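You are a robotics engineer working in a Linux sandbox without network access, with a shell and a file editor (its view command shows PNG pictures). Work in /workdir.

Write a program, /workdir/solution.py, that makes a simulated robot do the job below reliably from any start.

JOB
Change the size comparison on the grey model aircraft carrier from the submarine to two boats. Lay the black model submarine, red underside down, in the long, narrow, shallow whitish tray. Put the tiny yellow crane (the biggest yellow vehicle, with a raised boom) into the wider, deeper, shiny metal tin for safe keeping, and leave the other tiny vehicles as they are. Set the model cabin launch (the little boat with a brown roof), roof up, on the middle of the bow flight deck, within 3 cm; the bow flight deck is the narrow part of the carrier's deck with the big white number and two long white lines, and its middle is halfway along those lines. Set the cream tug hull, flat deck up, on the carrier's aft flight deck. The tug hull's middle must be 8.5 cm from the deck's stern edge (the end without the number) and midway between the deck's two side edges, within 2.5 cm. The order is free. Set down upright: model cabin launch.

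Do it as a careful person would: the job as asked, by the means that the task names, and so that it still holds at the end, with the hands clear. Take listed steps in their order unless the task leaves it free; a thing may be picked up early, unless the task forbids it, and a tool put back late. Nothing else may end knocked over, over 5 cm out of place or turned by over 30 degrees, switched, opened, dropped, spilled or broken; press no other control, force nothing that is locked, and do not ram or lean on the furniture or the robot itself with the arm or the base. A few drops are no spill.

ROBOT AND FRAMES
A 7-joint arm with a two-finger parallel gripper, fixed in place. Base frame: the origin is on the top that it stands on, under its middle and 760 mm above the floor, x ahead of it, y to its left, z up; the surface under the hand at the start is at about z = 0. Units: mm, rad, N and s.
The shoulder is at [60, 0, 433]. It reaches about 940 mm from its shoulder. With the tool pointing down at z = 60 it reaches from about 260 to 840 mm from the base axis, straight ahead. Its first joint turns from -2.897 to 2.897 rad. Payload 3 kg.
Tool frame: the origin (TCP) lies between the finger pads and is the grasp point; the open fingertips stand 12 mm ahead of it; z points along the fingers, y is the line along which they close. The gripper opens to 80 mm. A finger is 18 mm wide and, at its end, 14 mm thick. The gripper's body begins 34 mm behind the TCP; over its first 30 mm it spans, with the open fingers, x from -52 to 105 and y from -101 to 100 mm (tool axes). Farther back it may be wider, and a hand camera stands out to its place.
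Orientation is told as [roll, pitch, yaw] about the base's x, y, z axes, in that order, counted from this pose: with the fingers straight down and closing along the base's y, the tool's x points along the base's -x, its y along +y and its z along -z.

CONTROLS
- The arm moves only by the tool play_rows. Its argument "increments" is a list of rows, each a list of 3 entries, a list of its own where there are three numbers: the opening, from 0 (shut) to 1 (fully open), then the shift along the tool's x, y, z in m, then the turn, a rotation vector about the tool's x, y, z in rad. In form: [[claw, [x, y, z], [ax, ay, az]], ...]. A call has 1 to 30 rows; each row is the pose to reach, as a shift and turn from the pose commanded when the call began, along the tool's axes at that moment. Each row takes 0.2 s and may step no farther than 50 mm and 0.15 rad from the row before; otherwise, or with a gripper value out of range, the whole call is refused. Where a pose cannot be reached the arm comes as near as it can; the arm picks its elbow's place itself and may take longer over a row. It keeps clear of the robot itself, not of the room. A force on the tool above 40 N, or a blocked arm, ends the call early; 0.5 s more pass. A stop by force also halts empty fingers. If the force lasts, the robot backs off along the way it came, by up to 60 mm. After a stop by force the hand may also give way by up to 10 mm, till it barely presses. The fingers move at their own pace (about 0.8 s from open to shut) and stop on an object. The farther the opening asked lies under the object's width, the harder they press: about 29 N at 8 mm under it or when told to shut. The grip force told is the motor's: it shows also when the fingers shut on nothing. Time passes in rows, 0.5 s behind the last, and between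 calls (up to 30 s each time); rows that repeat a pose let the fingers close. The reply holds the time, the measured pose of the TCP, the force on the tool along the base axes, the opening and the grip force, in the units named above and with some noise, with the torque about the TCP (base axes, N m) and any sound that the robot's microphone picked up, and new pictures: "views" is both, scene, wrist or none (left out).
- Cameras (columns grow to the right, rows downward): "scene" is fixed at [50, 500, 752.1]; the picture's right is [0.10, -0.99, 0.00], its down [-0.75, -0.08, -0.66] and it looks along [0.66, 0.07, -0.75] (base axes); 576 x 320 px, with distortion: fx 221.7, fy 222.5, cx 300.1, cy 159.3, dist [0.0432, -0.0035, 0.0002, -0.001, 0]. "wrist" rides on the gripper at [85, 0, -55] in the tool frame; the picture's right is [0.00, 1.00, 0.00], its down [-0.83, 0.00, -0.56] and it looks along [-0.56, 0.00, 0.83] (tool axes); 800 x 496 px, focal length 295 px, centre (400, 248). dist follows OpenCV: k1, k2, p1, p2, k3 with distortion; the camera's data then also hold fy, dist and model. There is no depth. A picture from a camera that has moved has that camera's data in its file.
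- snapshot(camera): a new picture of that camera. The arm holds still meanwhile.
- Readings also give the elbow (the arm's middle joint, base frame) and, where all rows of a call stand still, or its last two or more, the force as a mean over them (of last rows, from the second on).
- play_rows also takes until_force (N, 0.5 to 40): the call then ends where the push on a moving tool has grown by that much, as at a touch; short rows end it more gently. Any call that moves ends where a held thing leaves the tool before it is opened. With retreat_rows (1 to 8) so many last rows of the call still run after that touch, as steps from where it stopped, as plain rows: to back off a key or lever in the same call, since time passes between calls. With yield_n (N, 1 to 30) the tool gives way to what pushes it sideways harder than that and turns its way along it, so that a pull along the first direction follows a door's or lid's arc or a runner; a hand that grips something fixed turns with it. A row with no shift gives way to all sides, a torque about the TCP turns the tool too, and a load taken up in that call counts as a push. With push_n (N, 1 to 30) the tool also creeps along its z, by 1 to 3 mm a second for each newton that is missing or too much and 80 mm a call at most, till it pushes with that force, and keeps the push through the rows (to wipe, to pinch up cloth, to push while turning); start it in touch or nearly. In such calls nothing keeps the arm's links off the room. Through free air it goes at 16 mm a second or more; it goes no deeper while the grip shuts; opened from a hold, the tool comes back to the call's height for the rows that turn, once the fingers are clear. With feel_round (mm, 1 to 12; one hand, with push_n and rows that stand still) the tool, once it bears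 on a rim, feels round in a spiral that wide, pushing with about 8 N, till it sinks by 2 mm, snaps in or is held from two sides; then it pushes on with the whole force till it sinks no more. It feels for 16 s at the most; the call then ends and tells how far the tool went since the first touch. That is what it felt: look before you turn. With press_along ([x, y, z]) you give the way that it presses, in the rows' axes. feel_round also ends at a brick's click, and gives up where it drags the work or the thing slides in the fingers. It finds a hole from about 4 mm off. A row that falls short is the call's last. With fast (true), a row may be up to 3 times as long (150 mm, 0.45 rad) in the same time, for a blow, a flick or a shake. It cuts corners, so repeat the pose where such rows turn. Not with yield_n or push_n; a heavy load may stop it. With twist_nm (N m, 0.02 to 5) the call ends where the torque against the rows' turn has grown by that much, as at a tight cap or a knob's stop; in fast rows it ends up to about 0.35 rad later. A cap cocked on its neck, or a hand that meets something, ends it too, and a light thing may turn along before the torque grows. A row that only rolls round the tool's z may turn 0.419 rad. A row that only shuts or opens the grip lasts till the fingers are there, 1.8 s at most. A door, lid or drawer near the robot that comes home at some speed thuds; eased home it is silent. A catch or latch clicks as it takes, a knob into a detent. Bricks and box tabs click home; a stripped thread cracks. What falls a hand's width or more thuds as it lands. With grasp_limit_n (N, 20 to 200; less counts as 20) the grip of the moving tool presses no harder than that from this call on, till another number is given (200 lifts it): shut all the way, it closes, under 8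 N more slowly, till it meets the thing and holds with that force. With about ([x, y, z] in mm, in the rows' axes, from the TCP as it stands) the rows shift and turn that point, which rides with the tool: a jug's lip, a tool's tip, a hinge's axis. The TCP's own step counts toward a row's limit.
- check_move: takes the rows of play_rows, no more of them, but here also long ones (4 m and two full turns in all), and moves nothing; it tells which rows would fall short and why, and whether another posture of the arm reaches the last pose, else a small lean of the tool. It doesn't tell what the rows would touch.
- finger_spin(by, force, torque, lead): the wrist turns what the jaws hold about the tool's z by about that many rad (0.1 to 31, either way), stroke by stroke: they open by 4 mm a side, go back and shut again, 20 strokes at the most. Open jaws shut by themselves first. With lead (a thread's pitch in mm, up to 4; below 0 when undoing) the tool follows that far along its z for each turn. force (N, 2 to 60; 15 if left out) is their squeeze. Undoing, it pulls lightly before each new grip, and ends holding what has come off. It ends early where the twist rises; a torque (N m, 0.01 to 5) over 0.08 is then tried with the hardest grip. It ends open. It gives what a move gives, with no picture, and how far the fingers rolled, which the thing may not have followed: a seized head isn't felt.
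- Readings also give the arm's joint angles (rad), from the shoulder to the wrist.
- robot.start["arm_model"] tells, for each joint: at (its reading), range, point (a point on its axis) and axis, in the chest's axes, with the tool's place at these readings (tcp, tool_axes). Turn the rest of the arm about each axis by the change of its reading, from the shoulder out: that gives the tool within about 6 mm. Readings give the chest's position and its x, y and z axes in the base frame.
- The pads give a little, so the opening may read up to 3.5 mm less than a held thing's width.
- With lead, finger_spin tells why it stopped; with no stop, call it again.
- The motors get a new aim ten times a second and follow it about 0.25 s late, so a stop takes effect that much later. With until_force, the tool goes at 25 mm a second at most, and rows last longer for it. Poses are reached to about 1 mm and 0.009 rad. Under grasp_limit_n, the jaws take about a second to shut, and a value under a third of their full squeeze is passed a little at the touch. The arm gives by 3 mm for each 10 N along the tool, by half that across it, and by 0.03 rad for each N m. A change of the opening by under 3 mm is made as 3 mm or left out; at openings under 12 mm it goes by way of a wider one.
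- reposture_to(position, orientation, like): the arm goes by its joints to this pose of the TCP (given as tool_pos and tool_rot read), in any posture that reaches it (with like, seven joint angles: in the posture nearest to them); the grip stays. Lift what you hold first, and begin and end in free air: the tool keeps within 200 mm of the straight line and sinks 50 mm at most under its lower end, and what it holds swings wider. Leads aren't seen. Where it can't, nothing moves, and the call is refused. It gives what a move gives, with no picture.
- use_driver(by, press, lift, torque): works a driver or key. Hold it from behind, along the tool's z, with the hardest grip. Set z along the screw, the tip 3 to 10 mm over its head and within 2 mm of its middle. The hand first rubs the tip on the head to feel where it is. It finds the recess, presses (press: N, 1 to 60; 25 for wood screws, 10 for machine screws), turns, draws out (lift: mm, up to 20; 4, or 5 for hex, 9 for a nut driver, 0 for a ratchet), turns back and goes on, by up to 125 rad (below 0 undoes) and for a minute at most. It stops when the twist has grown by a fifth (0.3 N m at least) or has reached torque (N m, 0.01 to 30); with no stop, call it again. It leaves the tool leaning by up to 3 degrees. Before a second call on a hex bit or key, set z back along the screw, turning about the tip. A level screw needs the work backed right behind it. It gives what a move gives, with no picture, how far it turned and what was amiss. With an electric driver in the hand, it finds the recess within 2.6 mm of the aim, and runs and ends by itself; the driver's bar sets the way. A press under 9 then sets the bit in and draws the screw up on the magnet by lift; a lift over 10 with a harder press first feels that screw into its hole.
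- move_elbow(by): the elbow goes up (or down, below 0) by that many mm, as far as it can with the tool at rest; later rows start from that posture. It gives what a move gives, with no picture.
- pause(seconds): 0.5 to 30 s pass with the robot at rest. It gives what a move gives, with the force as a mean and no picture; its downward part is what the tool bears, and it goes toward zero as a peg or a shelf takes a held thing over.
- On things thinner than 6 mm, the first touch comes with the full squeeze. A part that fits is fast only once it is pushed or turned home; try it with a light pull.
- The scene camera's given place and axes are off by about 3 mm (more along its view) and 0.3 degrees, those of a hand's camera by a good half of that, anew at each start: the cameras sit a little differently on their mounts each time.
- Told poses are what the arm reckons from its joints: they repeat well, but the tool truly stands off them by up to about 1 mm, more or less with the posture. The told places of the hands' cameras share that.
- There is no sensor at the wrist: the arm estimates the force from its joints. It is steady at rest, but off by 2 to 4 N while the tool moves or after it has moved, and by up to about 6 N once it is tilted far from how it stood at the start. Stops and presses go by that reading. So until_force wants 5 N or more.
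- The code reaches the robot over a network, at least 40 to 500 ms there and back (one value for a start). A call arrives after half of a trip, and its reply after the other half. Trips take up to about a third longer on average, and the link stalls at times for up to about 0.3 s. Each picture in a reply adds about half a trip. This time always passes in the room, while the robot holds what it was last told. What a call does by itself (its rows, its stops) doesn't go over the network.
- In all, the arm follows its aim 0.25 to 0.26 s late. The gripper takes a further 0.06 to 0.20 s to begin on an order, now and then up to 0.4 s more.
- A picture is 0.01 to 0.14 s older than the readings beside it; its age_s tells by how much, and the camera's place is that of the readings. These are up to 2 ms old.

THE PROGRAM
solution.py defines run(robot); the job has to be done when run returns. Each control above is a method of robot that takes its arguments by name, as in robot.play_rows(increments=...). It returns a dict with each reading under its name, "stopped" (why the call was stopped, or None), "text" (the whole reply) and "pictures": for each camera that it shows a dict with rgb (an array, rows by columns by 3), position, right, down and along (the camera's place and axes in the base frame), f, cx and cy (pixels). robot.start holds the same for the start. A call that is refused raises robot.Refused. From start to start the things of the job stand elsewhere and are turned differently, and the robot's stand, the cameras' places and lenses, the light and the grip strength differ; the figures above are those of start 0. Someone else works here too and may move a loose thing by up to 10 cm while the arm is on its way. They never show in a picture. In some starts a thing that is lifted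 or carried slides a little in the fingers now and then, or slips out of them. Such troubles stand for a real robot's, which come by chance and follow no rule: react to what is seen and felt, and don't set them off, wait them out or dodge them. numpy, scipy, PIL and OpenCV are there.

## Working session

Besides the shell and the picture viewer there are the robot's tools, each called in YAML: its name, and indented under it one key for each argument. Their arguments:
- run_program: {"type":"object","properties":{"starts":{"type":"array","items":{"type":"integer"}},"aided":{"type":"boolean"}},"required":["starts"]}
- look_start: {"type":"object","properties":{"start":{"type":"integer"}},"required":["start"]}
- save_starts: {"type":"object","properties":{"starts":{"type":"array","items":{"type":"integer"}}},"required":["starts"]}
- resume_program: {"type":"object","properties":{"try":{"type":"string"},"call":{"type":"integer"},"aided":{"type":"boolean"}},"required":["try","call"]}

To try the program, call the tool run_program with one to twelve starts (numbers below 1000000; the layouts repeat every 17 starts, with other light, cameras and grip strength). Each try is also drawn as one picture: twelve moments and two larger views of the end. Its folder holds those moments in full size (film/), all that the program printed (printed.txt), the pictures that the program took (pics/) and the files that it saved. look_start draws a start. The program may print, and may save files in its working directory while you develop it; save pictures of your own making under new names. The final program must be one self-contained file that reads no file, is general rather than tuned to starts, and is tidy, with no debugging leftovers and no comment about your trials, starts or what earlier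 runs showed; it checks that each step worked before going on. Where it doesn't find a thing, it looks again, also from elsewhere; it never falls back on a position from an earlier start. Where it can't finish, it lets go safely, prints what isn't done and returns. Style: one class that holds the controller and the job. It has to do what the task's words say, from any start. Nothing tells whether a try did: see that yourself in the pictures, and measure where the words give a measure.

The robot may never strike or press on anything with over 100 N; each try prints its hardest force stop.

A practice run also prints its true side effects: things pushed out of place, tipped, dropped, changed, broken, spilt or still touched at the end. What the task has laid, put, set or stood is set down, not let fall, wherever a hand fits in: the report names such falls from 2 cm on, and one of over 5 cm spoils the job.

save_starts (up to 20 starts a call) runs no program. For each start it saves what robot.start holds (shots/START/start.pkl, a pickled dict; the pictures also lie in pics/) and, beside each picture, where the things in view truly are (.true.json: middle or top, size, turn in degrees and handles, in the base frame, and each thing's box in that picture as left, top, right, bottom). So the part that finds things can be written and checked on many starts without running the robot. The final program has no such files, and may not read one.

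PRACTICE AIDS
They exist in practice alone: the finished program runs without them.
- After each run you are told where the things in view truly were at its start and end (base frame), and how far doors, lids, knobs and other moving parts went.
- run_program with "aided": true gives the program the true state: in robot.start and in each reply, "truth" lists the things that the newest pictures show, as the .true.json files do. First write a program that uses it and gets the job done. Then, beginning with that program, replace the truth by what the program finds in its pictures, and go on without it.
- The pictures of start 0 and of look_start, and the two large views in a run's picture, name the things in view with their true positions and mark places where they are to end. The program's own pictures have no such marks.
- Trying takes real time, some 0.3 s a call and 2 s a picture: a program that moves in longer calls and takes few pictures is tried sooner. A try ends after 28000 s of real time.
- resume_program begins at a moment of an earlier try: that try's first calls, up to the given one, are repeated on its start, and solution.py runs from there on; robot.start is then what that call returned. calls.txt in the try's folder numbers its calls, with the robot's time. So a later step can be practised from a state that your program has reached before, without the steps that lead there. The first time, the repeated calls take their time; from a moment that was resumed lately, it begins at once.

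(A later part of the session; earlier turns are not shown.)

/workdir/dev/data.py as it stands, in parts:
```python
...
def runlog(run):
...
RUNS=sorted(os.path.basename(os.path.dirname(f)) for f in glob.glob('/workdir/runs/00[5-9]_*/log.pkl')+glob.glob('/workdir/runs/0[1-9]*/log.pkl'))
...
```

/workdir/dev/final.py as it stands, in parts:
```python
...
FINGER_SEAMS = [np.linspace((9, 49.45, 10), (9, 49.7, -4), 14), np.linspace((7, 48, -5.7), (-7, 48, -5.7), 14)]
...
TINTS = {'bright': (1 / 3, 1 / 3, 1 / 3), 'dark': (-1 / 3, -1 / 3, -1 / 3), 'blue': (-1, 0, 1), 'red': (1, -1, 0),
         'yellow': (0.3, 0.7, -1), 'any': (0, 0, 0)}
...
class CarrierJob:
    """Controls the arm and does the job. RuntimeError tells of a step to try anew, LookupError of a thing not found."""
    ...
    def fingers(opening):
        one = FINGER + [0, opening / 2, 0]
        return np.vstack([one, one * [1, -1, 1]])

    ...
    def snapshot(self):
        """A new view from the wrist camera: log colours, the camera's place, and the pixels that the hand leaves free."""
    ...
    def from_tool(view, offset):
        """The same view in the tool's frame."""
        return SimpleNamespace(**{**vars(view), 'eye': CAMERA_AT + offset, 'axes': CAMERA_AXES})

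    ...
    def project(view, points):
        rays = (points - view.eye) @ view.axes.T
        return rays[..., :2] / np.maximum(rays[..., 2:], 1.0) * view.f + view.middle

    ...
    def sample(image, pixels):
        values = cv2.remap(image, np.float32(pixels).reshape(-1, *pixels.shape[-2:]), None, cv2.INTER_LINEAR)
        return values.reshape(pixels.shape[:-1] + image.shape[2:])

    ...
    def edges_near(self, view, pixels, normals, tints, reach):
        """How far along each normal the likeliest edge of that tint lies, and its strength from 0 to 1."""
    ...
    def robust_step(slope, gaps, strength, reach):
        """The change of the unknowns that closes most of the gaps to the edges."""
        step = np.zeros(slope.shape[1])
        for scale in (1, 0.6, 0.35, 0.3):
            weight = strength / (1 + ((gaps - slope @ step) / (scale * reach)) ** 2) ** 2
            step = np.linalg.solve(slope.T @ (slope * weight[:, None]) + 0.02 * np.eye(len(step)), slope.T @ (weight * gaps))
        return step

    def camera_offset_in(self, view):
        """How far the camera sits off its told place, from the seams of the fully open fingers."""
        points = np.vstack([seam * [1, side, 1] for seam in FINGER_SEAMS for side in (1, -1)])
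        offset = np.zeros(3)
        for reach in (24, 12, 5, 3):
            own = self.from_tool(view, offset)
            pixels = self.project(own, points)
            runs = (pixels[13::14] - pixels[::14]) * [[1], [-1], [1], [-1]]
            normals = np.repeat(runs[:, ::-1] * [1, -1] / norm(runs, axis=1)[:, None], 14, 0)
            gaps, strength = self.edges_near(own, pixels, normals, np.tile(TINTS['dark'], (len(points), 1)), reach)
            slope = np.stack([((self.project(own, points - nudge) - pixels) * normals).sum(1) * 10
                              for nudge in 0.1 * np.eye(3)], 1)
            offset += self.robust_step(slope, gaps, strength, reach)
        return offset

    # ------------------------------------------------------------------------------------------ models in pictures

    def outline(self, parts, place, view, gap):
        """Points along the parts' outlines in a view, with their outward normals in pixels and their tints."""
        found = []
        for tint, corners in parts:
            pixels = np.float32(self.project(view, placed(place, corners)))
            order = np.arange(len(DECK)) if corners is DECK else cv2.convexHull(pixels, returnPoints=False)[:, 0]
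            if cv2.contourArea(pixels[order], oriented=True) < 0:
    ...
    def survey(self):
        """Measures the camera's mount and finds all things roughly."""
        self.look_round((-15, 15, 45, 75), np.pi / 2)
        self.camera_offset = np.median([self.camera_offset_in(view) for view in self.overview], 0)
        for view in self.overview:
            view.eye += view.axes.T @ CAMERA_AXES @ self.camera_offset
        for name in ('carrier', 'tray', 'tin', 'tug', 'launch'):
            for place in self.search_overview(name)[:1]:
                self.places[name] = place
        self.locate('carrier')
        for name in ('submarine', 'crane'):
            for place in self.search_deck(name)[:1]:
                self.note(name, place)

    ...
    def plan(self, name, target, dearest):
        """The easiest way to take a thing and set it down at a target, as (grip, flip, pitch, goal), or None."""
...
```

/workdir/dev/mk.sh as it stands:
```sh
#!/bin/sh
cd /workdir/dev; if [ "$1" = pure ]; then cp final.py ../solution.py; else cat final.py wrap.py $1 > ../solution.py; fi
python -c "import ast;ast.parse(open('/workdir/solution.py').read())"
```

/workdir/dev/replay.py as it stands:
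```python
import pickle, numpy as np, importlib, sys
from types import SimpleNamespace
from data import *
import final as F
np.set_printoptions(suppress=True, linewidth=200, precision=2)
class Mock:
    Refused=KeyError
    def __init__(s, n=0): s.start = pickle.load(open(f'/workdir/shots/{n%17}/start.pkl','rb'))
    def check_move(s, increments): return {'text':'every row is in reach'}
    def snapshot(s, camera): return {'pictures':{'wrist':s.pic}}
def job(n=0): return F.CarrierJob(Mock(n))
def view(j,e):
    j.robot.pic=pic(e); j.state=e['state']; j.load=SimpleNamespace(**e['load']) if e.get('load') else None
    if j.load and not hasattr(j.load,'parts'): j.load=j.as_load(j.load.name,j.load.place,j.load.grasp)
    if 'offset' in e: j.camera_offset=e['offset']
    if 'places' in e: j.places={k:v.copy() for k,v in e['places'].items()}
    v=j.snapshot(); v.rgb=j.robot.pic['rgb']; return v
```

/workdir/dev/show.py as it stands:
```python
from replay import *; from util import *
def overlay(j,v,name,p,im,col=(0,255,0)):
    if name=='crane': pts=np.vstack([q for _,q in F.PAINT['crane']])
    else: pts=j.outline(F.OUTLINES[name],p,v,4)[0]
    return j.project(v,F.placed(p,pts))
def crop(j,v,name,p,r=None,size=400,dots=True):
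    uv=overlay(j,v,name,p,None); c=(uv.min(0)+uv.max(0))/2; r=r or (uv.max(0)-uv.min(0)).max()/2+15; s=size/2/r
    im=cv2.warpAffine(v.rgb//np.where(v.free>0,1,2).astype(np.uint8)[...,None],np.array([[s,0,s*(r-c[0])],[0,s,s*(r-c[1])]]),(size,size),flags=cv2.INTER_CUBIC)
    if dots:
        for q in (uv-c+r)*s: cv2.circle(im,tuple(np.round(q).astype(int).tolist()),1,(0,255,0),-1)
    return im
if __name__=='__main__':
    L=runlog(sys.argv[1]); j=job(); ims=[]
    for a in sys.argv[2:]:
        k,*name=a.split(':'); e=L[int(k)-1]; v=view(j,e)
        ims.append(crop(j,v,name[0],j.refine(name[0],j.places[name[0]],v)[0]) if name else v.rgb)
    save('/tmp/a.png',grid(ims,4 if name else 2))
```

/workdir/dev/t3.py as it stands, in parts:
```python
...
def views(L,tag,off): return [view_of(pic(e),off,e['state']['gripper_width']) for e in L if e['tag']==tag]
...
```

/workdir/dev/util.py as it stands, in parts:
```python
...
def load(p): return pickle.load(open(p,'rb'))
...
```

View /tmp/a.png

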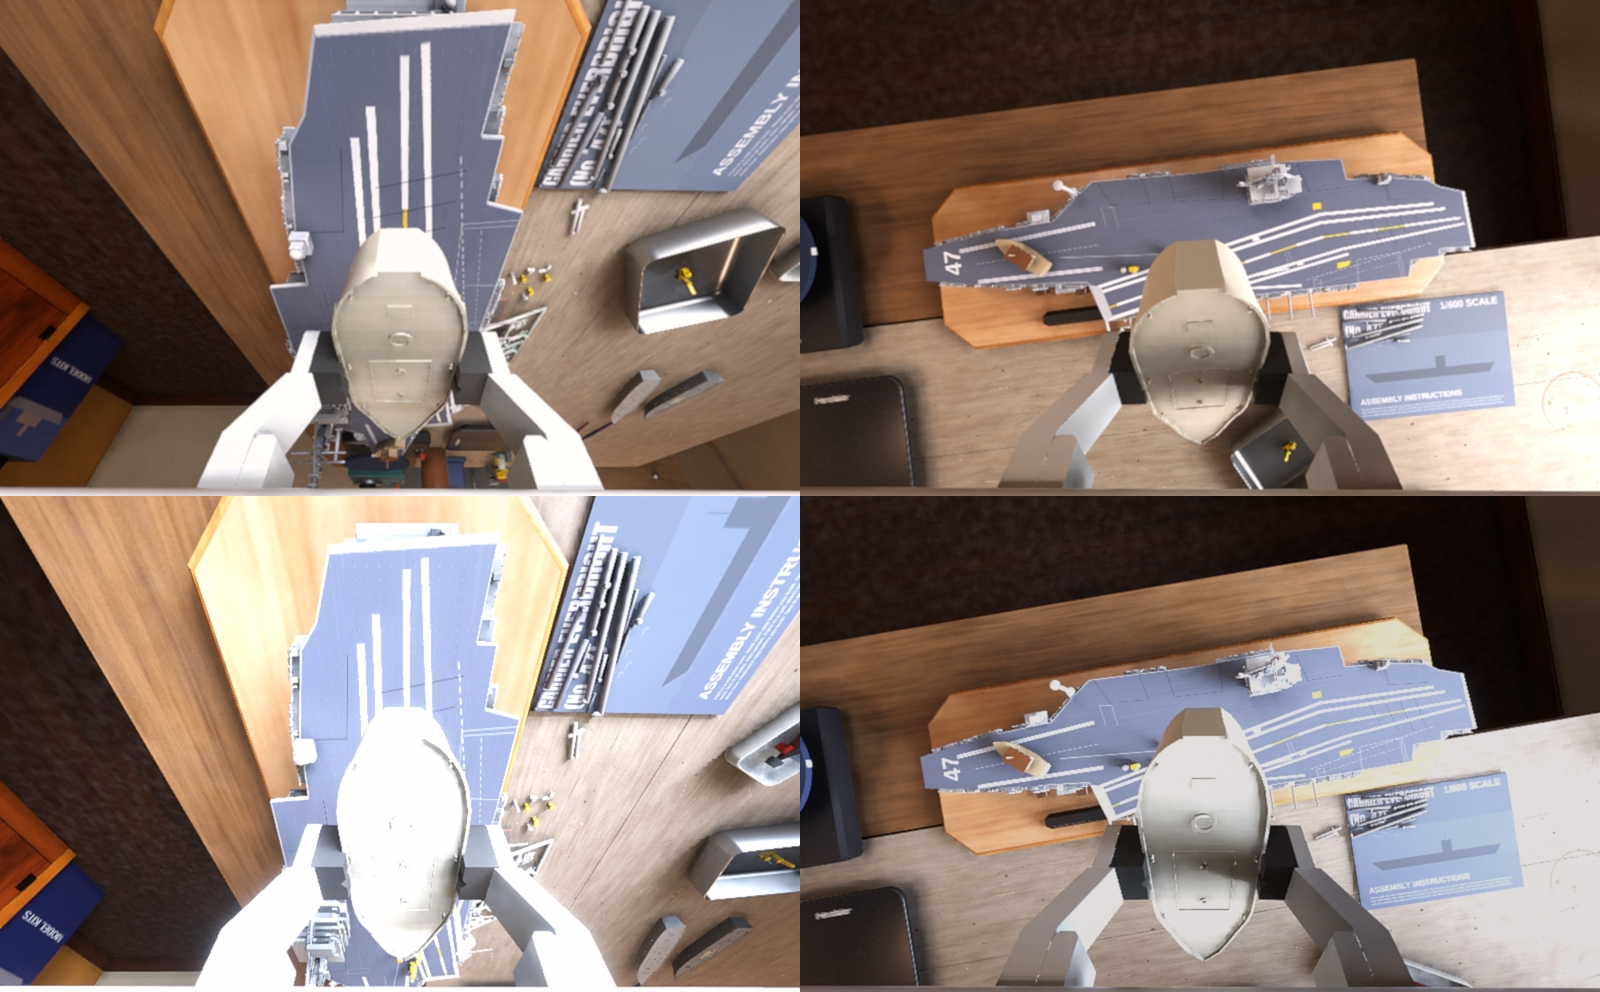

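```bash
cd /workdir/dev; grep -E "tray|carrier" ../runs/011_start46/say.txt | head -24 | cut -c1-170; grep -E "search.* carrier" ../runs/011_start46/say.txt | tail -3;  grep -E "search.* carrier" ../runs/011_start50/say.txt | head -5; python show.py 011_start46 7 8 39 41
```

```text
  10.7 search#4 carrier 4 0.85 [636.14 401.81  82.     1.57] err [-2.2 -0.1  0. ] 0° tilt None rival ['0.24'] cpu 1.3
  10.7 search#4 tray 4 0.62 [306.35 153.94   0.     1.57] err [-3.9 -3.7  0. ] -179° tilt None rival ['0.54', '0.52'] cpu 4.3
  28.3 search#5 carrier 1 0.80 [638.22 399.52  82.     1.57] err [-4.5 -2.2  0. ] 0° tilt None rival ['0.14'] cpu 0.7
  41.8 search#7 tray 1 0.62 [309.87 148.52   0.     1.57] err [ 1.5 -0.1  0. ] 179° tilt None rival ['0.46', '0.28'] cpu 0.5
  44.9 search#8 tray 1 0.61 [307.79 150.29   0.     1.57] err [-0.3 -2.2  0. ] 179° tilt None rival ['0.38', '0.26'] cpu 0.4
  44.9 search#8 tray 4 0.62 [306.35 153.94   0.     1.57] err [-3.9 -3.7  0. ] -179° tilt None rival ['0.54', '0.52'] cpu 4.1
  50.7 search#9 tray 1 0.61 [307.3  150.16   0.     1.57] err [-0.2 -2.7  0. ] 179° tilt None rival ['0.42', '0.24'] cpu 0.5
  52.4 search#10 tray 1 0.60 [307.67 149.89   0.     1.57] err [ 0.1 -2.3  0. ] 179° tilt None rival ['0.30', '0.26'] cpu 0.5
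  67.9 search#15 tray 5 0.68 [307.59 144.47   0.     1.57] err [ 5.5 -2.4  0. ] -179° tilt None rival ['0.54', '0.53'] cpu 4.5
  76.8 search#16 tray 1 0.61 [307.56 150.66   0.     1.57] err [-0.7 -2.4  0. ] 179° tilt None rival ['0.45', '0.25'] cpu 0.4
  79.9 search#17 tray 1 0.62 [306.92 153.28   0.     1.57] err [-3.3 -3.1  0. ] 179° tilt None rival ['0.38', '0.31'] cpu 0.5
  83.3 search#18 tray 1 0.60 [307.4  149.48   0.     1.57] err [ 0.5 -2.6  0. ] 179° tilt None rival ['0.41', '0.41'] cpu 0.4
  83.3 LET_GO LookupError('the tray is nowhere to be seen') None
 139.4 search#32 carrier 1 0.81 [638.2  398.74  82.     1.57] err [-5.3 -2.2  0. ] 0° tilt None rival ['0.14'] cpu 0.6
 139.4 plan launch carrier 55 (array([ 0. ,  0. ,  2.5, 36. ,  0. ]), 0, 25, array([655. , 571.7,  82. ,   4. ])) cpu 2.8
 161.4 track#36 carrier False 0.48 d 2.2 err [-3.4 -3.3  0. ] 0° tilt None
 164.6 search#37 carrier 1 0.79 [638.37 400.01  82.     1.57] err [-4.  -2.4  0. ] 0° tilt None rival ['0.16'] cpu 0.7
 178.2 track#38 carrier True 0.71 d 2.0 err [-2.  -2.2  0. ] 0° tilt None
 186.0 search#40 carrier 1 0.80 [638.06 400.22  82.     1.57] err [-3.8 -2.1  0. ] 0° tilt None rival ['0.14'] cpu 0.7
 186.0 plan tug carrier 55 None cpu 0.6
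 200.5 search#43 carrier 1 0.80 [637.82 401.1   82.     1.57] err [-2.9 -1.8  0. ] 0° tilt None rival ['0.13'] cpu 0.7
 200.5 plan tug carrier 55 None cpu 0.7
 234.9 search#48 carrier 1 0.80 [638.49 398.36  82.     1.57] err [-5.6 -2.5  0. ] 0° tilt None rival ['0.13'] cpu 0.6
 234.9 plan tug carrier 55 None cpu 0.5
 682.9 search#125 carrier 1 0.80 [638.67 398.22  82.     1.57] err [-5.8 -2.7  0. ] 0° tilt None rival ['0.14'] cpu 0.6
 714.9 search#130 carrier 1 0.81 [638.24 399.56  82.     1.57] err [-4.4 -2.2  0. ] 0° tilt None rival ['0.14'] cpu 0.6
 747.9 search#135 carrier 1 0.80 [638.36 398.61  82.     1.57] err [-5.4 -2.4  0. ] 0° tilt None rival ['0.13'] cpu 0.7
  12.4 search#4 carrier 4 0.92 [636.99 453.95  82.     1.57] err [-0. -1.  0.] 0° tilt None rival ['0.25'] cpu 1.3
  29.6 search#5 carrier 1 0.89 [636.73 454.95  82.     1.57] err [ 0.9 -0.7  0. ] 0° tilt None rival ['0.19'] cpu 0.7
 127.6 search#22 carrier 1 0.89 [636.9  455.23  82.     1.57] err [ 1.2 -0.9  0. ] 0° tilt None rival ['0.20'] cpu 0.7
 150.8 search#26 carrier 1 0.89 [636.68 455.5   82.     1.57] err [ 1.5 -0.7  0. ] 0° tilt None rival ['0.20'] cpu 0.7
 185.5 search#31 carrier 1 0.89 [636.89 455.16  82.     1.57] err [ 1.2 -0.9  0. ] 0° tilt None rival ['0.19'] cpu 0.7
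```

View /tmp/a.png

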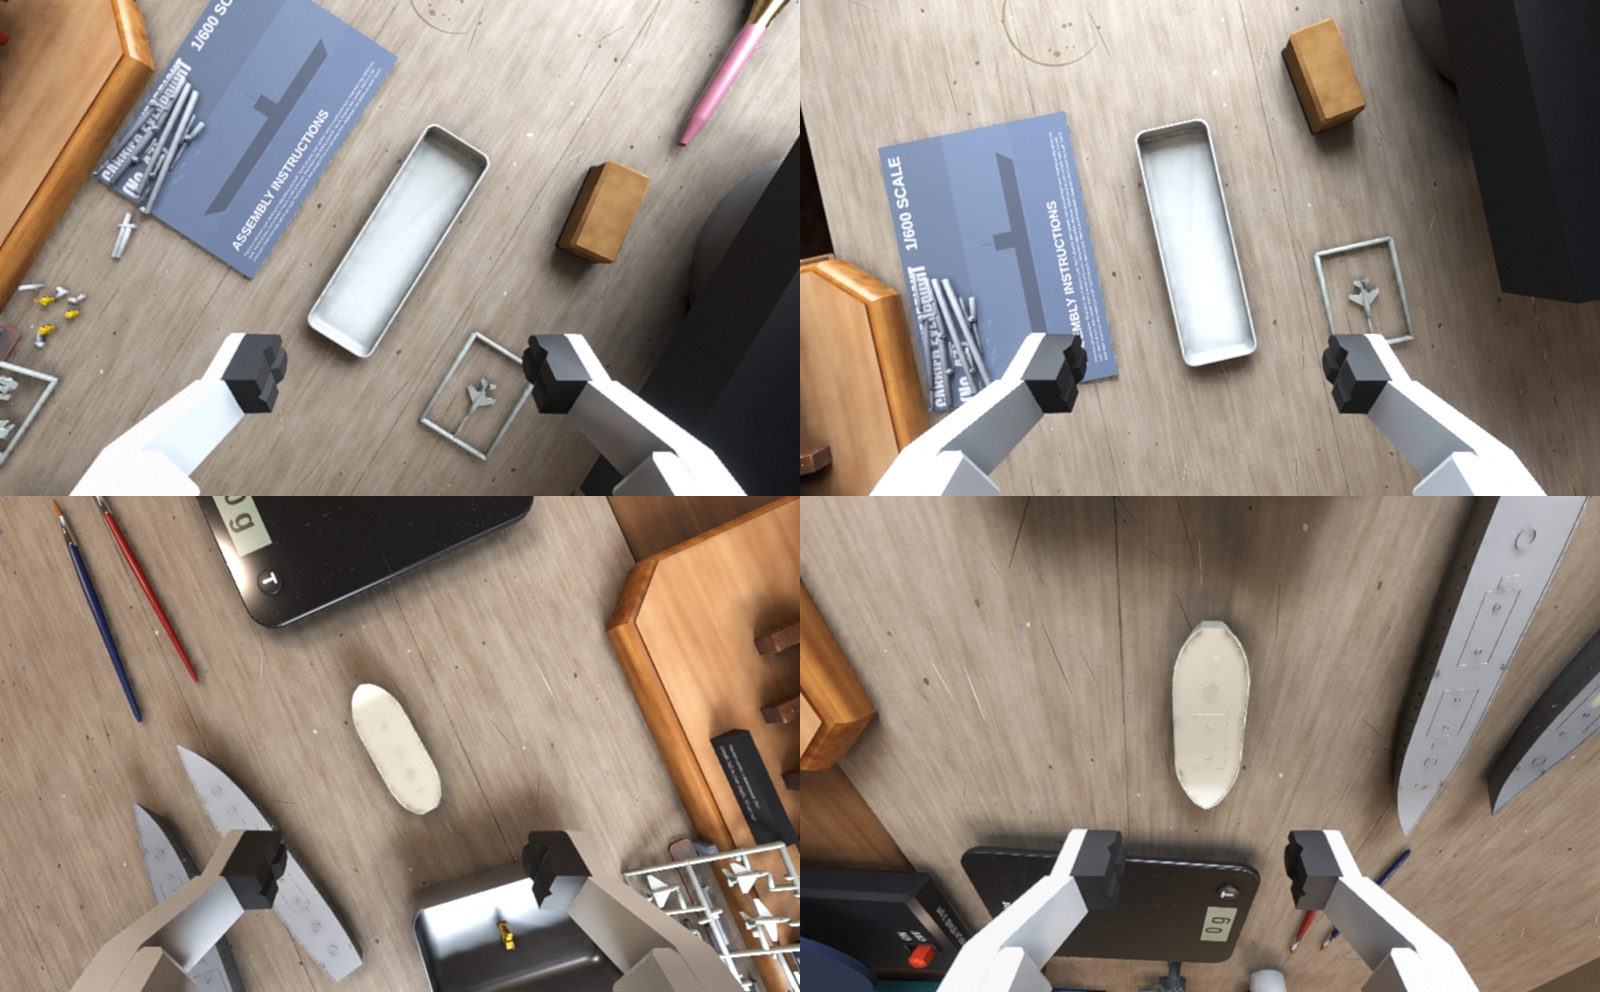

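```bash
cd /workdir/dev; cat > r7.py <<'E'
from replay import *
import glob
for d in sorted(glob.glob('/workdir/runs/01[01]_*')):
    L=runlog(d.split('/')[-1]); j=job()
    offs=[]
    for e in L[:7]:
        e=dict(e); e['offset']=np.zeros(3); v=view(j,e); offs.append(j.camera_offset_in(v))
    print(d[14:], L[5]['offset'], 'f',L[5]['pic']['f'], 'w',L[1]['state']['gripper_width'], np.array(offs).round(1).tolist())
E
python r7.py; cat data.py; cat cal.py | head -80
```

```text
010_start1 [-2.31 -0.5   1.29] f 294.9 w 80.0 [[3.6, -0.4, 1.3], [-2.3, -0.5, 1.3], [-2.3, -0.5, 1.2], [-2.3, -0.5, 1.3], [-2.4, -0.5, 1.3], [-2.3, -0.5, 1.3], [-2.3, -0.5, 1.3]]
010_start13 [ 1.2   0.54 -0.15] f 294.9 w 79.9 [[1.2, 0.5, -0.1], [1.2, 0.5, -0.2], [1.2, 0.6, -0.1], [1.1, 0.6, -0.2], [1.2, 0.5, -0.2], [1.2, 0.5, -0.2], [1.2, 0.5, -0.2]]
010_start15 [ 2.02  1.3  -3.75] f 294.9 w 80.0 [[2.0, 1.3, -3.7], [2.0, 1.3, -3.7], [2.0, 1.3, -3.8], [2.0, 1.3, -3.8], [2.0, 1.3, -3.8], [2.0, 1.3, -3.8], [2.0, 1.3, -3.8]]
010_start30 [-1.95 -1.22  1.28] f 294.9 w 80.1 [[-1.9, -1.2, 1.3], [-1.9, -1.2, 1.3], [-1.9, -1.2, 1.3], [-2.0, -1.2, 1.3], [-1.9, -1.3, 1.3], [-1.9, -1.2, 1.3], [-1.9, -1.2, 1.3]]
010_start5 [ 0.15 -0.55 -0.66] f 294.9 w 79.9 [[0.2, -0.6, -0.7], [0.2, -0.6, -0.7], [0.1, -0.5, -0.6], [0.1, -0.5, -0.7], [0.2, -0.6, -0.6], [0.2, -0.6, -0.6], [0.2, -0.6, -0.7]]
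010_start6 [1.58 0.84 0.96] f 294.9 w 80.1 [[1.5, 0.8, 1.0], [1.6, 0.8, 1.0], [1.6, 0.8, 0.9], [1.6, 0.8, 0.9], [1.6, 0.8, 0.9], [1.6, 0.8, 1.0], [1.6, 0.8, 0.9]]
011_start36 [-0.66  0.23  3.05] f 294.9 w 80.0 [[-0.7, 0.2, 3.1], [-0.7, 0.2, 3.1], [-0.6, 0.2, 3.0], [-0.6, 0.2, 3.0], [-0.6, 0.2, 3.0], [-0.7, 0.2, 3.1], [-0.7, 0.2, 3.0]]
011_start37 [-2.53 -0.19  4.3 ] f 294.9 w 79.9 [[-2.5, -0.2, 4.3], [-2.5, -0.2, 4.3], [-2.5, -0.2, 4.3], [-2.5, -0.2, 4.3], [-2.5, -0.2, 4.3], [-2.5, -0.2, 4.3], [-2.5, -0.2, 4.3]]
011_start38 [ 3.33 -0.04 -2.35] f 294.9 w 80.1 [[3.3, -0.0, -2.3], [3.3, -0.0, -2.4], [3.4, -0.0, -2.4], [3.3, -0.0, -2.4], [3.4, -0.0, -2.3], [3.4, -0.1, -2.4], [3.4, -0.0, -2.4]]
011_start41 [ 2.3  -0.44  1.35] f 294.9 w 80.0 [[2.2, -0.4, 1.4], [2.3, -0.4, 1.4], [2.3, -0.4, 1.3], [2.3, -0.5, 1.3], [2.4, -0.5, 1.3], [2.3, -0.4, 1.4], [2.3, -0.4, 1.3]]
011_start43 [ 2.79 -0.3  -0.96] f 294.9 w 80.0 [[2.7, -0.3, -0.9], [2.8, -0.3, -0.9], [2.8, -0.3, -1.0], [2.9, -0.3, -1.0], [2.8, -0.3, -1.0], [2.8, -0.3, -1.0], [2.7, -0.3, -0.9]]
011_start44 [-2.16 -1.55  1.93] f 294.9 w 79.9 [[-2.2, -1.5, 2.0], [-2.2, -1.5, 2.0], [-2.2, -1.6, 1.9], [-2.1, -1.6, 1.9], [-2.1, -1.6, 1.9], [-2.1, -1.6, 1.9], [-2.2, -1.5, 1.9]]
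011_start45 [1.12 0.6  0.57] f 294.9 w 79.9 [[1.1, 0.6, 0.6], [1.1, 0.6, 0.6], [1.1, 0.6, 0.6], [1.1, 0.6, 0.6], [1.2, 0.6, 0.6], [1.1, 0.6, 0.6], [1.1, 0.6, 0.6]]
011_start46 [1.41 0.9  2.01] f 294.9 w 80.1 [[5.3, 3.5, -0.5], [5.4, 3.5, -0.5], [-2.5, -1.7, 4.5], [-2.5, -1.7, 4.5], [-2.5, -1.7, 4.5], [-2.5, -1.7, 4.5], [-2.5, -1.7, 4.5]]
011_start48 [ 0.11 -1.3   0.17] f 294.9 w 80.2 [[-0.0, -1.4, 0.2], [0.0, -1.3, 0.2], [0.2, -1.3, 0.1], [0.2, -1.3, 0.2], [0.3, -1.3, 0.1], [0.1, -1.3, 0.2], [0.2, -1.3, 0.1]]
011_start50 [ 0.52  1.24 -0.48] f 294.9 w 80.0 [[0.5, 1.2, -0.4], [0.5, 1.2, -0.5], [0.5, 1.2, -0.5], [0.5, 1.2, -0.5], [0.5, 1.2, -0.5], [0.5, 1.2, -0.5], [0.6, 1.2, -0.5]]
import pickle, glob, json, cv2, numpy as np, os
def runlog(run):
    d='/workdir/runs/'+run
    log=pickle.load(open(d+'/log.pkl','rb'))
    files=sorted(glob.glob(d+'/pics/*_wrist.json'))
    meta=[json.load(open(f)) for f in files]
    k=0
    for e in log:
        pos=np.array(e['pic']['position'])
        for j in range(k,len(files)):
            if np.abs(np.array(meta[j]['position'])-pos).max()<0.11 and not files[j].endswith('000_wrist.json'):
                e['file']=files[j][:-5]+'.png'; k=j+1; break
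        e['run']=run
    return log
def pic(e):
    p={k:(np.array(v,float) if isinstance(v,(list,tuple)) else v) for k,v in e['pic'].items()}
    p['rgb']=cv2.cvtColor(cv2.imread(e['file']),cv2.COLOR_BGR2RGB); return p
RUNS=sorted(os.path.basename(os.path.dirname(f)) for f in glob.glob('/workdir/runs/00[5-9]_*/log.pkl')+glob.glob('/workdir/runs/0[1-9]*/log.pkl'))
NAMES = {'submarine': 'model submarine', 'crane': 'tiny crash crane', 'launch': 'model cabin launch', 'tug': 'tug hull', 'tray': 'weighing tray', 'tin': 'offcut tin'}
def tz(a):
    c,s=np.cos(a),np.sin(a); return np.array([[c,-s,0],[s,c,0],[0,0,1.]])
def true_place(T,name):
    if name == 'carrier':
        t = T['aft flight deck/top']; yaw = np.radians(t['yaw'] + 180)
        return np.r_[np.array(t['top'])+tz(yaw)@[189, 2, 0], yaw]
    if name == 'tray':
        t = T['weighing tray/top']; return np.r_[t['top'][:2], 0, np.radians(t['yaw'])]
    t = T[NAMES[name]]
    yaw = np.radians(t['yaw'] + {'submarine': 180, 'tug': 180, 'crane': 180 + 27}.get(name, 0))
    return np.r_[t['centre'][:2], t['foot_top_z'][0], yaw]
from data import *
from scipy.spatial.transform import Rotation as Ro
from scipy.optimize import least_squares
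from scipy.ndimage import map_coordinates
C0=np.array([85,0,-55.]); AX=np.array([[0,1,0],[-0.827,0,-0.562],[-0.562,0,0.827]]); f=294.9
def back(u,v,axis,val):
    d=AX.T@[(u-400)/f,(v-248)/f,1]; return C0+d*(val-C0[axis])/d[axis]
def pr(P,off):
    c=(P-C0-off)@AX.T; return c[...,:2]/c[...,2:]*f+[400,248]
print(back(556.5,333.1,0,9),back(580.4,376.5,0,9),back(576.5,377.7,0,9),back(558.1,410.4,0,-9))
def segs(m):
    a=np.linspace(0,1,14)[:,None]
    s1=np.array([9,m[0],10.])*(1-a)+a*[9,m[1],-4]; s2=np.array([7,m[2],m[4]])*(1-a)+a*[-7,m[3],m[4]]
    return [s1,s2,s1*[1,-1,1],s2*[1,-1,1]]
def measure(g,m,off,r):
    out=[]
    for k,s in enumerate(segs(m)):
        uv=pr(s,off); t=uv[-1]-uv[0]; n=np.array([t[1],-t[0]])/np.linalg.norm(t); n*=np.sign(n[0])*(1 if k<2 else -1)
        ss=np.arange(-r,r+.01,.25); q=uv[:,None]+ss[None,:,None]*n-0.5
        p=map_coordinates(g,[q[...,1],q[...,0]],order=1); d=np.gradient(p,axis=1)
        d=cv2.GaussianBlur(d,(0,0),2,sigmaY=0.01)
        out.append((uv+ss[d.argmax(1)][:,None]*n,n))
    return out
def res(m,off,obs): return np.concatenate([(pr(s,off)-o)@n for s,(o,n) in zip(segs(m),obs)])
m=np.array([50,50,49,49,-6.5]); ims={}
for n in range(17): ims['s%d'%n]=pickle.load(open(f'/workdir/shots/{n}/start.pkl','rb'))['pictures']['wrist']['rgb']
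for run in RUNS:
    L=runlog(run); ims[run]=pic(L[0])['rgb']
    if run.endswith(('23','27')): ims[run+'b']=pic(L[1])['rgb']; ims[run+'c']=pic(L[2])['rgb']
ims={k:np.log(v.astype(np.float32).mean(2)+60) for k,v in ims.items()}
offs={k:np.zeros(3) for k in ims}
for it,r in enumerate((20,10,4,3,3)):
    obs={k:measure(g,m,offs[k],r) for k,g in ims.items()}
    for k in ims: offs[k]=least_squares(lambda o:res(m,o,obs[k]),offs[k],loss='cauchy',f_scale=r/4).x
    if it:
        K=list(ims); x=least_squares(lambda x:np.r_[np.concatenate([res(x[:5],x[5+3*i:8+3*i],obs[k]) for i,k in enumerate(K)]),10*x[5:].reshape(-1,3).mean(0)*[1,0,1]],np.r_[m,np.concatenate([offs[k] for k in K])],loss='soft_l1',f_scale=.5).x
        m=x[:5]; offs={k:x[5+3*i:8+3*i] for i,k in enumerate(K)}
print(m)
for k in ims: print(k,offs[k].round(1),np.abs(res(m,offs[k],obs[k])).mean().round(2),end='; ')
```

```bash
cd /workdir/dev; sed -n 8,62p ../runs/011_start50/say.txt | cut -c1-170; cat > r8.py <<'E'
from replay import *
L=runlog('011_start50'); j=job(50); e=L[30]; v=view(j,e); print(e['tag'], j.places)
j.overview=[view(j,x) for x in L[:4]]; v=view(j,e)
print(j.plan('launch','carrier',55), j.plan('launch','carrier',250))
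E
python r8.py
```

```text
  29.6    roll 6
  29.6 search#5 crane 1 0.87 [624.43 437.52  82.     1.95] err [-1.1 -1.1  0. ] -5° tilt 0 rival ['0.19', '-0.15'] cpu 0.6
  29.6    vehicles [[33.0, -3.0], [39.0, 14.0], [67.0, 10.0]] crane [-17.  12.   0.]
  37.4 search#6 submarine 1 0.77 [619.38 263.91  82.     1.62] err [-1.1 -0.3  0. ] 0° tilt 0 rival ['0.11', '0.04'] cpu 3.4
  37.4    roll 0
  43.8 search#7 tray 1 0.83 [306.79 256.18   0.     1.73] err [0.9 0.7 0. ] -179° tilt None rival ['0.56', '0.50'] cpu 0.5
  43.8 plan submarine tray 55 (array([ 6. ,  0. ,  4.5, 34. ,  0. ]), 0, 0, array([306.8, 256.2,   4. ,   1.7])) cpu 0.2
  47.5 track#8 submarine True 0.72 d 0.2 err [-1.3 -0.2  0. ] 0° tilt 0
  50.5 track#9 submarine True 0.69 d 0.3 err [-1.  -0.1  0. ] 0° tilt 0
  53.2 track#10 submarine True 0.68 d 0.3 err [-0.7 -0.1  0. ] 0° tilt 0
  59.9 track#11 tray True 0.90 d 0.4 err [1.  0.2 0. ] -179° tilt None
  62.7    STOP stopped in row 5: the held thing left the tool; the commanded pose is  [305.2, 261.2, 43.1] [-0.5, -1.0, 1.9] 6.2 None
  62.7 LET_GO RuntimeError('it slipped out of the fingers') None
  64.7    TRUTH moved model submarine [288.0, 255.0, 17.0] -87.0 -> [302.0, 255.0, 20.0] -85.0 26
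  66.8 search#12 submarine 1 0.55 [305.28 253.91   4.     1.66] err [-1.4 -3.2  4. ] 0° tilt 26 rival [] cpu 2.1
  66.8    roll -36
  66.8 track#12 tray True 0.82 d 0.4 err [ 1.2 -0.1  0. ] -179° tilt None
  66.8 ROLL_UPRIGHT
  76.8    STOP stopped in row 11: the force on the tool changed by as much as was ask [303.9, 244.0, 34.8] [-1.2, -1.0, 1.1] 0.0 None
  79.6    TRUTH moved model submarine [301.0, 255.0, 20.0] -85.0 -> [311.0, 256.0, 21.0] -85.0 7
  85.0 search#13 submarine 1 0.69 [310.61 254.41   4.     1.66] err [-1.5  0.5  1. ] 0° tilt 7 rival ['0.00'] cpu 2.2
  85.0    roll 6
  85.0 track#13 tray True 0.90 d 0.6 err [ 1.8 -0.   0. ] -179° tilt None
  90.1 search#14 crane 1 0.94 [623.73 437.18  82.     1.95] err [-1.1 -0.3  0. ] -5° tilt 0 rival ['0.34', '-0.04'] cpu 1.0
  90.1    vehicles [[32.0, -3.0], [38.0, 14.0], [67.0, 10.0]] crane [-18.  13.   0.]
  93.5 search#15 tin 1 0.74 [364.58 475.01   0.     0.21] err [-0.6  0.1  0. ] -179° tilt 0 rival ['0.47', '0.47'] cpu 0.4
  93.5 plan crane tin 55 (array([-1. ,  0. ,  2.5, 23. ,  0. ]), 0, 10, array([364.6, 475. ,   4. ,   3.3])) cpu 0.1
  96.7 track#16 crane True 0.87 d 0.5 err [-1.3 -0.7  0. ] -1° tilt 0
  99.6 track#17 crane True 0.88 d 0.5 err [-1.7 -0.5  0. ] -1° tilt 0
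 102.4 track#18 crane True 0.88 d 0.0 err [-1.7 -0.5  0. ] -1° tilt 0
 109.7 track#19 tin True 0.65 d 0.9 err [ 0.3 -0.2  0. ] 179° tilt 0
 115.2    STOP stopped in row 11: the force on the tool changed by as much as was ask [364.5, 475.7, 31.0] [-0.8, -1.3, 0.8] 1.5 None
 116.5    STOP stopped in row 4: the force on the tool changed by as much as was aske [364.6, 476.1, 31.0] [-1.2, -0.9, 1.2] 1.5 None
 116.5 release [364.6 476.1  31.   -0.    0.2   3.3] w 1.5 F [-1.2, -0.9, 1.2]
 122.3 search#20 crane 1 0.93 [364.33 475.82   4.     3.36] err [-1.3  0.5  0. ] 0° tilt 0 rival [] cpu 0.1
 122.3 track#20 tin True 0.57 d 1.1 err [-0.7  0.3  0. ] -179° tilt 0
 124.5 search#21 launch 1 0.89 [373.77 266.07   0.     1.56] err [-4.1  0.8  0. ] 179° tilt 0 rival ['0.47', '0.37'] cpu 0.1
 127.6 search#22 carrier 1 0.89 [636.9  455.23  82.     1.57] err [ 1.2 -0.9  0. ] 0° tilt None rival ['0.20'] cpu 0.7
 127.6 plan launch carrier 55 None cpu 3.4
 127.6 plan launch bench 110 (array([ 0. ,  0. ,  2.5, 36. ,  0. ]), 0, 0, array([420.7, 360.7,   0. ,   0.8])) cpu 0.6
 136.6 track#23 launch True 0.88 d 1.4 err [-2.8  0.2  0. ] 179° tilt 0
 139.5 track#24 launch True 0.87 d 0.2 err [-2.6  0.3  0. ] 179° tilt 0
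 142.6    STOP stopped in row 10: the force on the tool changed by as much as was ask [373.1, 264.6, 15.5] [-1.5, -1.0, 3.7] 35.5 None
 142.6 LET_GO RuntimeError('something is in the way of the hand') None
 146.7 search#25 launch 1 0.88 [373.39 265.84   0.     1.56] err [-3.8  0.4  0. ] 179° tilt 0 rival ['0.39', '0.35'] cpu 0.1
 150.8 search#26 carrier 1 0.89 [636.68 455.5   82.     1.57] err [ 1.5 -0.7  0. ] 0° tilt None rival ['0.20'] cpu 0.7
 150.8 plan launch carrier 55 None cpu 2.3
 150.8 plan launch bench 110 (array([ 0. ,  0. ,  2.5, 29. ,  8. ]), 0, 0, array([420.7, 360.7,   0. ,   0.8])) cpu 0.4
 158.4 track#27 launch True 0.86 d 0.7 err [-3.1  0.3  0. ] 179° tilt 0
 161.3 track#28 launch True 0.86 d 0.4 err [-2.8  0.5  0. ] 179° tilt 0
 163.9 track#29 launch True 0.78 d 1.2 err [-1.6  0.3  0. ] 179° tilt 0
 174.8 release [421.6 361.4  16.4  -0.   -0.    0.8] w 18.5 F [-0.2, 1.0, -0.1]
 180.0 search#30 launch 1 0.82 [422.21 361.42   0.     0.79] err [-4.   0.5  0. ] -178° tilt 0 rival ['0.48', '0.48'] cpu 0.1
 185.5 search#31 carrier 1 0.89 [636.89 455.16  82.     1.57] err [ 1.2 -0.9  0. ] 0° tilt None rival ['0.19'] cpu 0.7
 185.5 plan launch carrier 55 None cpu 4.3
locate:carrier {'stand': array([0., 0., 0., 0.]), 'carrier': array([636.68, 455.5 ,  82.  ,   1.57]), 'tray': array([306.25, 255.24,   0.  ,   1.73]), 'tin': array([364.72, 474.85,   0.  ,   0.2 ]), 'tug': array([374.31, 752.5 ,   0.  ,   7.94]), 'launch': array([422.21, 361.42,   0.  ,   0.79]), 'submarine': array([310.61, 254.41,   4.  ,   1.66]), 'crane': array([364.33, 475.82,   4.  ,   3.36])}
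None (Grip(along=-10, turn=0, tip=2.5, opening=29, cost=16), 3.141592653589793, np.float64(0.4363323129985824), array([653.06, 628.47,  82.  ,   0.87]))
```

```bash
cd /workdir/dev; cat r5.py; cp final.py final_v1.py; python - <<'E'
s=open('final.py').read()
a=s.index("    def camera_offset_in(self, view):"); b=s.index("    # ------------------------------------------------------------------------------------------ models in pictures")
s=s[:a]+'''    def camera_offset_in(self, views):
        """How far the camera sits off its told place, from the seams of the fully open fingers."""
        view = SimpleNamespace(**{**vars(views[0]), 'log': np.mean([view.log for view in views], 0)})
        points = np.vstack([seam * [1, side, 1] for seam in FINGER_SEAMS for side in (1, -1)])
        told = self.from_tool(view, 0)
        pixels = self.project(told, points)
        runs = (pixels[13::14] - pixels[::14]) * [[1], [-1], [1], [-1]]
        normals = np.repeat(runs[:, ::-1] * [1, -1] / norm(runs, axis=1)[:, None], 14, 0)
        offsets = np.mgrid[-8:8.1:0.5, -5:5.1:0.5, -9:9.1:0.5].reshape(3, -1).T
        pixels = self.project(told, points - offsets[:, None])
        pad, metal = (self.sample(view.log.mean(2), pixels + side * normals) for side in (-2, 2))
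        offset = offsets[np.tanh((metal - pad) / 0.6).mean(1).argmax()]
        for reach in (3, 2):
            pixels = self.project(told, points - offset)
            gaps, strength = self.edges_near(view, pixels, normals, np.tile(TINTS['dark'], (len(points), 1)), reach)
            slope = np.stack([((self.project(told, points - offset - nudge) - pixels) * normals).sum(1) * 10
                              for nudge in 0.1 * np.eye(3)], 1)
            offset = offset + self.robust_step(slope, gaps, strength, reach)
        return offset

'''+s[b:]
s=s.replace("self.camera_offset = np.median([self.camera_offset_in(view) for view in self.overview], 0)","self.camera_offset = self.camera_offset_in(self.overview)")
open('final.py','w').write(s)
E
cat > r7.py <<'E'
from replay import *
import glob, time, final_v1
for r in RUNS:
    L=runlog(r); j=job(); j0=final_v1.CarrierJob(Mock(0))
    vs=[]
    for e in L[:4]:
        e=dict(e); e['offset']=np.zeros(3); vs.append(view(j,e))
    if min(e['state']['gripper_width'] for e in L[:4])<79: continue
    t=time.time(); o=j.camera_offset_in(vs); t=time.time()-t
    singles=np.array([j.camera_offset_in([v]) for v in vs]); old=np.median([j0.camera_offset_in(v) for v in vs],0)
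    print(r,o,'old diff %.2f'%np.abs(o-old).max(),'single diff',np.abs(singles-o).max(1),'%.2f s'%t)
for n in range(17):
    st=pickle.load(open(f'/workdir/shots/{n}/start.pkl','rb')); j=job(n); j.robot.pic=st['pictures']['wrist']; v=j.snapshot()
    print(n,j.camera_offset_in([v]),j0.camera_offset_in(v))
E
python r7.py
```

```text
from replay import *
from collections import defaultdict
rng=np.random.default_rng(0); P=defaultdict(list); N=defaultdict(list); E=defaultdict(list)
for run in [r for r in RUNS[4:] if r[:3] in('006','007')]:
    L=runlog(run); j=job(); V=[view(j,e) for e in L[:3]]; j.camera_offset=np.median([j.camera_offset_in(v) for v in V],0)
    for e in L:
        st,_,name=e['tag'].partition('_')
        if st not in ('hover','near','closed') or name not in sys.argv: continue
        v=view(j,e); t=true_place(e['truth'],name); t[2]=82*(t[2]>40)
        if np.linalg.norm(t[:2]-e['state']['tool_pos'][:2])>30: continue
        if name=='launch': t=np.r_[F.placed(t,[-4,0,0]),t[3]]
        for flip in ((0,np.pi) if name in('tug','crane') else (0,)):
            p,sc=j.refine(name,t+[*rng.normal(0,1,2),0,flip+rng.normal(0,.02)],v); P[name,st,round(flip)].append(sc); E[name,st,round(flip)].append(np.abs(F.within(t,p)[:2]))
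            for _ in range(6):
                a=rng.uniform(0,7) if _>1 else t[3]+_*np.pi; q=t+np.r_[rng.uniform(25,70)*np.array([np.cos(a),np.sin(a)]),0,flip]; p,sc=j.refine(name,q,v)
                N[name,st,round(flip)].append(sc*(np.linalg.norm(p[:2]-q[:2])<10))
for k in sorted(P): print(k,'pos',np.sort(P[k])[:3],'%.2f'%np.median(P[k]),'neg',np.sort(N[k])[-3:],'err',np.mean(E[k],0),np.max(E[k],0))
005_start0 [-0.04 -0.92  1.95] old diff 0.03 single diff [0.03 0.04 0.07 0.07] 0.18 s
005_start1 [-2.35 -0.42  1.28] old diff 0.05 single diff [0.04 0.09 0.05 0.07] 0.09 s
005_start2 [ 1.38 -0.98 -1.15] old diff 0.01 single diff [0.04 0.03 0.02 0.05] 0.08 s
005_start8 [ 1.57 -0.97 -0.57] old diff 0.03 single diff [0.06 0.04 0.08 0.14] 0.09 s
006_start0 [-0.04 -0.92  1.95] old diff 0.04 single diff [0.04 0.05 0.07 0.07] 0.09 s
006_start1 [-2.35 -0.42  1.28] old diff 0.05 single diff [0.04 0.09 0.04 0.05] 0.09 s
006_start14 [-1.37  0.84 -0.01] old diff 0.03 single diff [0.03 0.06 0.08 0.1 ] 0.09 s
006_start15 [ 1.88  1.36 -3.75] old diff 0.02 single diff [0.06 0.05 0.07 0.14] 0.09 s
006_start2 [ 1.38 -0.98 -1.15] old diff 0.02 single diff [0.04 0.02 0.02 0.05] 0.09 s
006_start3 [ 1.19 -0.53 -0.32] old diff 0.02 single diff [0.03 0.05 0.11 0.08] 0.09 s
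006_start5 [ 0.09 -0.53 -0.64] old diff 0.02 single diff [0.06 0.03 0.06 0.1 ] 0.09 s
006_start8 [ 1.57 -0.97 -0.57] old diff 0.03 single diff [0.06 0.05 0.08 0.14] 0.08 s
007_start14 [-1.37  0.85 -0.02] old diff 0.03 single diff [0.03 0.05 0.1  0.11] 0.09 s
007_start15 [ 1.87  1.36 -3.74] old diff 0.03 single diff [0.06 0.03 0.09 0.14] 0.09 s
007_start18 [-0.66 -3.72 -0.33] old diff 0.02 single diff [0.09 0.03 0.02 0.03] 0.08 s
007_start21 [ 0.15 -0.67  1.43] old diff 0.01 single diff [0.05 0.03 0.03 0.03] 0.09 s
007_start23 [-1.53  1.35 -0.44] old diff 0.03 single diff [0.05 0.07 0.06 0.1 ] 0.09 s
007_start24 [ 1.36 -1.14 -1.92] old diff 0.01 single diff [0.06 0.02 0.01 0.02] 0.09 s
007_start26 [-1.25  0.83  2.31] old diff 0.01 single diff [0.08 0.02 0.03 0.02] 0.09 s
007_start27 [-0.88  1.09 -1.41] old diff 0.02 single diff [0.1  0.04 0.02 0.04] 0.09 s
007_start28 [ 0.6  -1.46  1.41] old diff 0.01 single diff [0.09 0.04 0.04 0.04] 0.09 s
007_start29 [1.44 0.74 0.48] old diff 0.02 single diff [0.08 0.07 0.05 0.02] 0.09 s
007_start30 [-2.08 -1.16  1.27] old diff 0.03 single diff [0.06 0.06 0.02 0.03] 0.09 s
007_start33 [ 2.9  -0.07 -0.46] old diff 0.01 single diff [0.08 0.01 0.02 0.02] 0.09 s
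008_start0 [ 0.   -0.98  1.99] old diff 0.01 single diff [0.03 0.04 0.04 0.02] 0.10 s
008_start8 [ 1.67 -1.02 -0.6 ] old diff 0.02 single diff [0.03 0.06 0.02 0.12] 0.09 s
010_start1 [-2.31 -0.48  1.28] old diff 0.02 single diff [8.   0.03 0.04 0.01] 0.09 s
010_start13 [ 1.2   0.54 -0.14] old diff 0.01 single diff [0.02 0.04 0.03 0.08] 0.10 s
010_start15 [ 2.02  1.29 -3.75] old diff 0.01 single diff [0.04 0.02 0.   0.02] 0.11 s
010_start30 [-1.96 -1.23  1.27] old diff 0.01 single diff [0.02 0.04 0.01 0.08] 0.10 s
010_start5 [ 0.14 -0.55 -0.67] old diff 0.01 single diff [0.05 0.06 0.04 0.09] 0.09 s
010_start6 [1.58 0.84 0.95] old diff 0.01 single diff [0.04 0.02 0.02 0.03] 0.09 s
011_start36 [-0.67  0.23  3.04] old diff 0.01 single diff [0.04 0.02 0.01 0.04] 0.10 s
011_start37 [-2.53 -0.19  4.3 ] old diff 0.01 single diff [0.01 0.02 0.01 0.02] 0.10 s
011_start38 [ 3.32 -0.04 -2.36] old diff 0.01 single diff [0.03 0.01 0.03 0.04] 0.10 s
011_start41 [ 2.29 -0.43  1.35] old diff 0.01 single diff [0.07 0.03 0.04 0.04] 0.09 s
011_start43 [ 2.79 -0.3  -0.97] old diff 0.01 single diff [0.12 0.04 0.03 0.05] 0.09 s
011_start44 [-2.16 -1.55  1.93] old diff 0.00 single diff [0.01 0.02 0.02 0.02] 0.08 s
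011_start45 [1.09 0.61 0.57] old diff 0.02 single diff [0.02 0.01 0.02 0.02] 0.09 s
011_start46 [-2.53 -1.72  4.54] old diff 3.94 single diff [0.06 0.06 0.02 0.05] 0.12 s
011_start48 [ 0.21 -1.28  0.16] old diff 0.10 single diff [8.22 0.2  0.03 0.01] 0.09 s
011_start50 [ 0.51  1.24 -0.48] old diff 0.01 single diff [0.04 0.01 0.01 0.02] 0.09 s
0 [-0.11 -0.89  1.95] [-0.11 -0.89  1.95]
1 [-2.35 -0.39  1.27] [-2.41 -0.41  1.26]
2 [ 1.43 -0.98 -1.14] [ 1.44 -0.98 -1.14]
3 [ 1.15 -0.49 -0.32] [ 1.15 -0.49 -0.31]
4 [-0.68 -0.44  1.69] [-0.68 -0.44  1.69]
5 [ 0.16 -0.48 -0.61] [ 0.16 -0.48 -0.61]
6 [1.53 0.91 0.92] [1.54 0.91 0.92]
7 [-0.18  1.24  1.37] [-0.16  1.25  1.37]
8 [ 1.56 -0.9  -0.52] [ 1.56 -0.9  -0.51]
9 [ 1.45  0.5  -1.95] [ 1.46  0.5  -1.95]
10 [-0.39  0.9   3.12] [-0.38  0.9   3.12]
11 [-1.04  1.66  1.15] [-1.04  1.66  1.15]
12 [-1.44 -0.83  0.97] [-1.44 -0.83  0.97]
13 [ 1.12  0.62 -0.09] [ 1.12  0.62 -0.08]
14 [-1.41  0.89  0.  ] [-1.4  0.9 -0. ]
15 [ 1.81  1.39 -3.73] [ 1.83  1.39 -3.74]
16 [-0.68 -0.64  2.05] [-0.68 -0.64  2.05]
```

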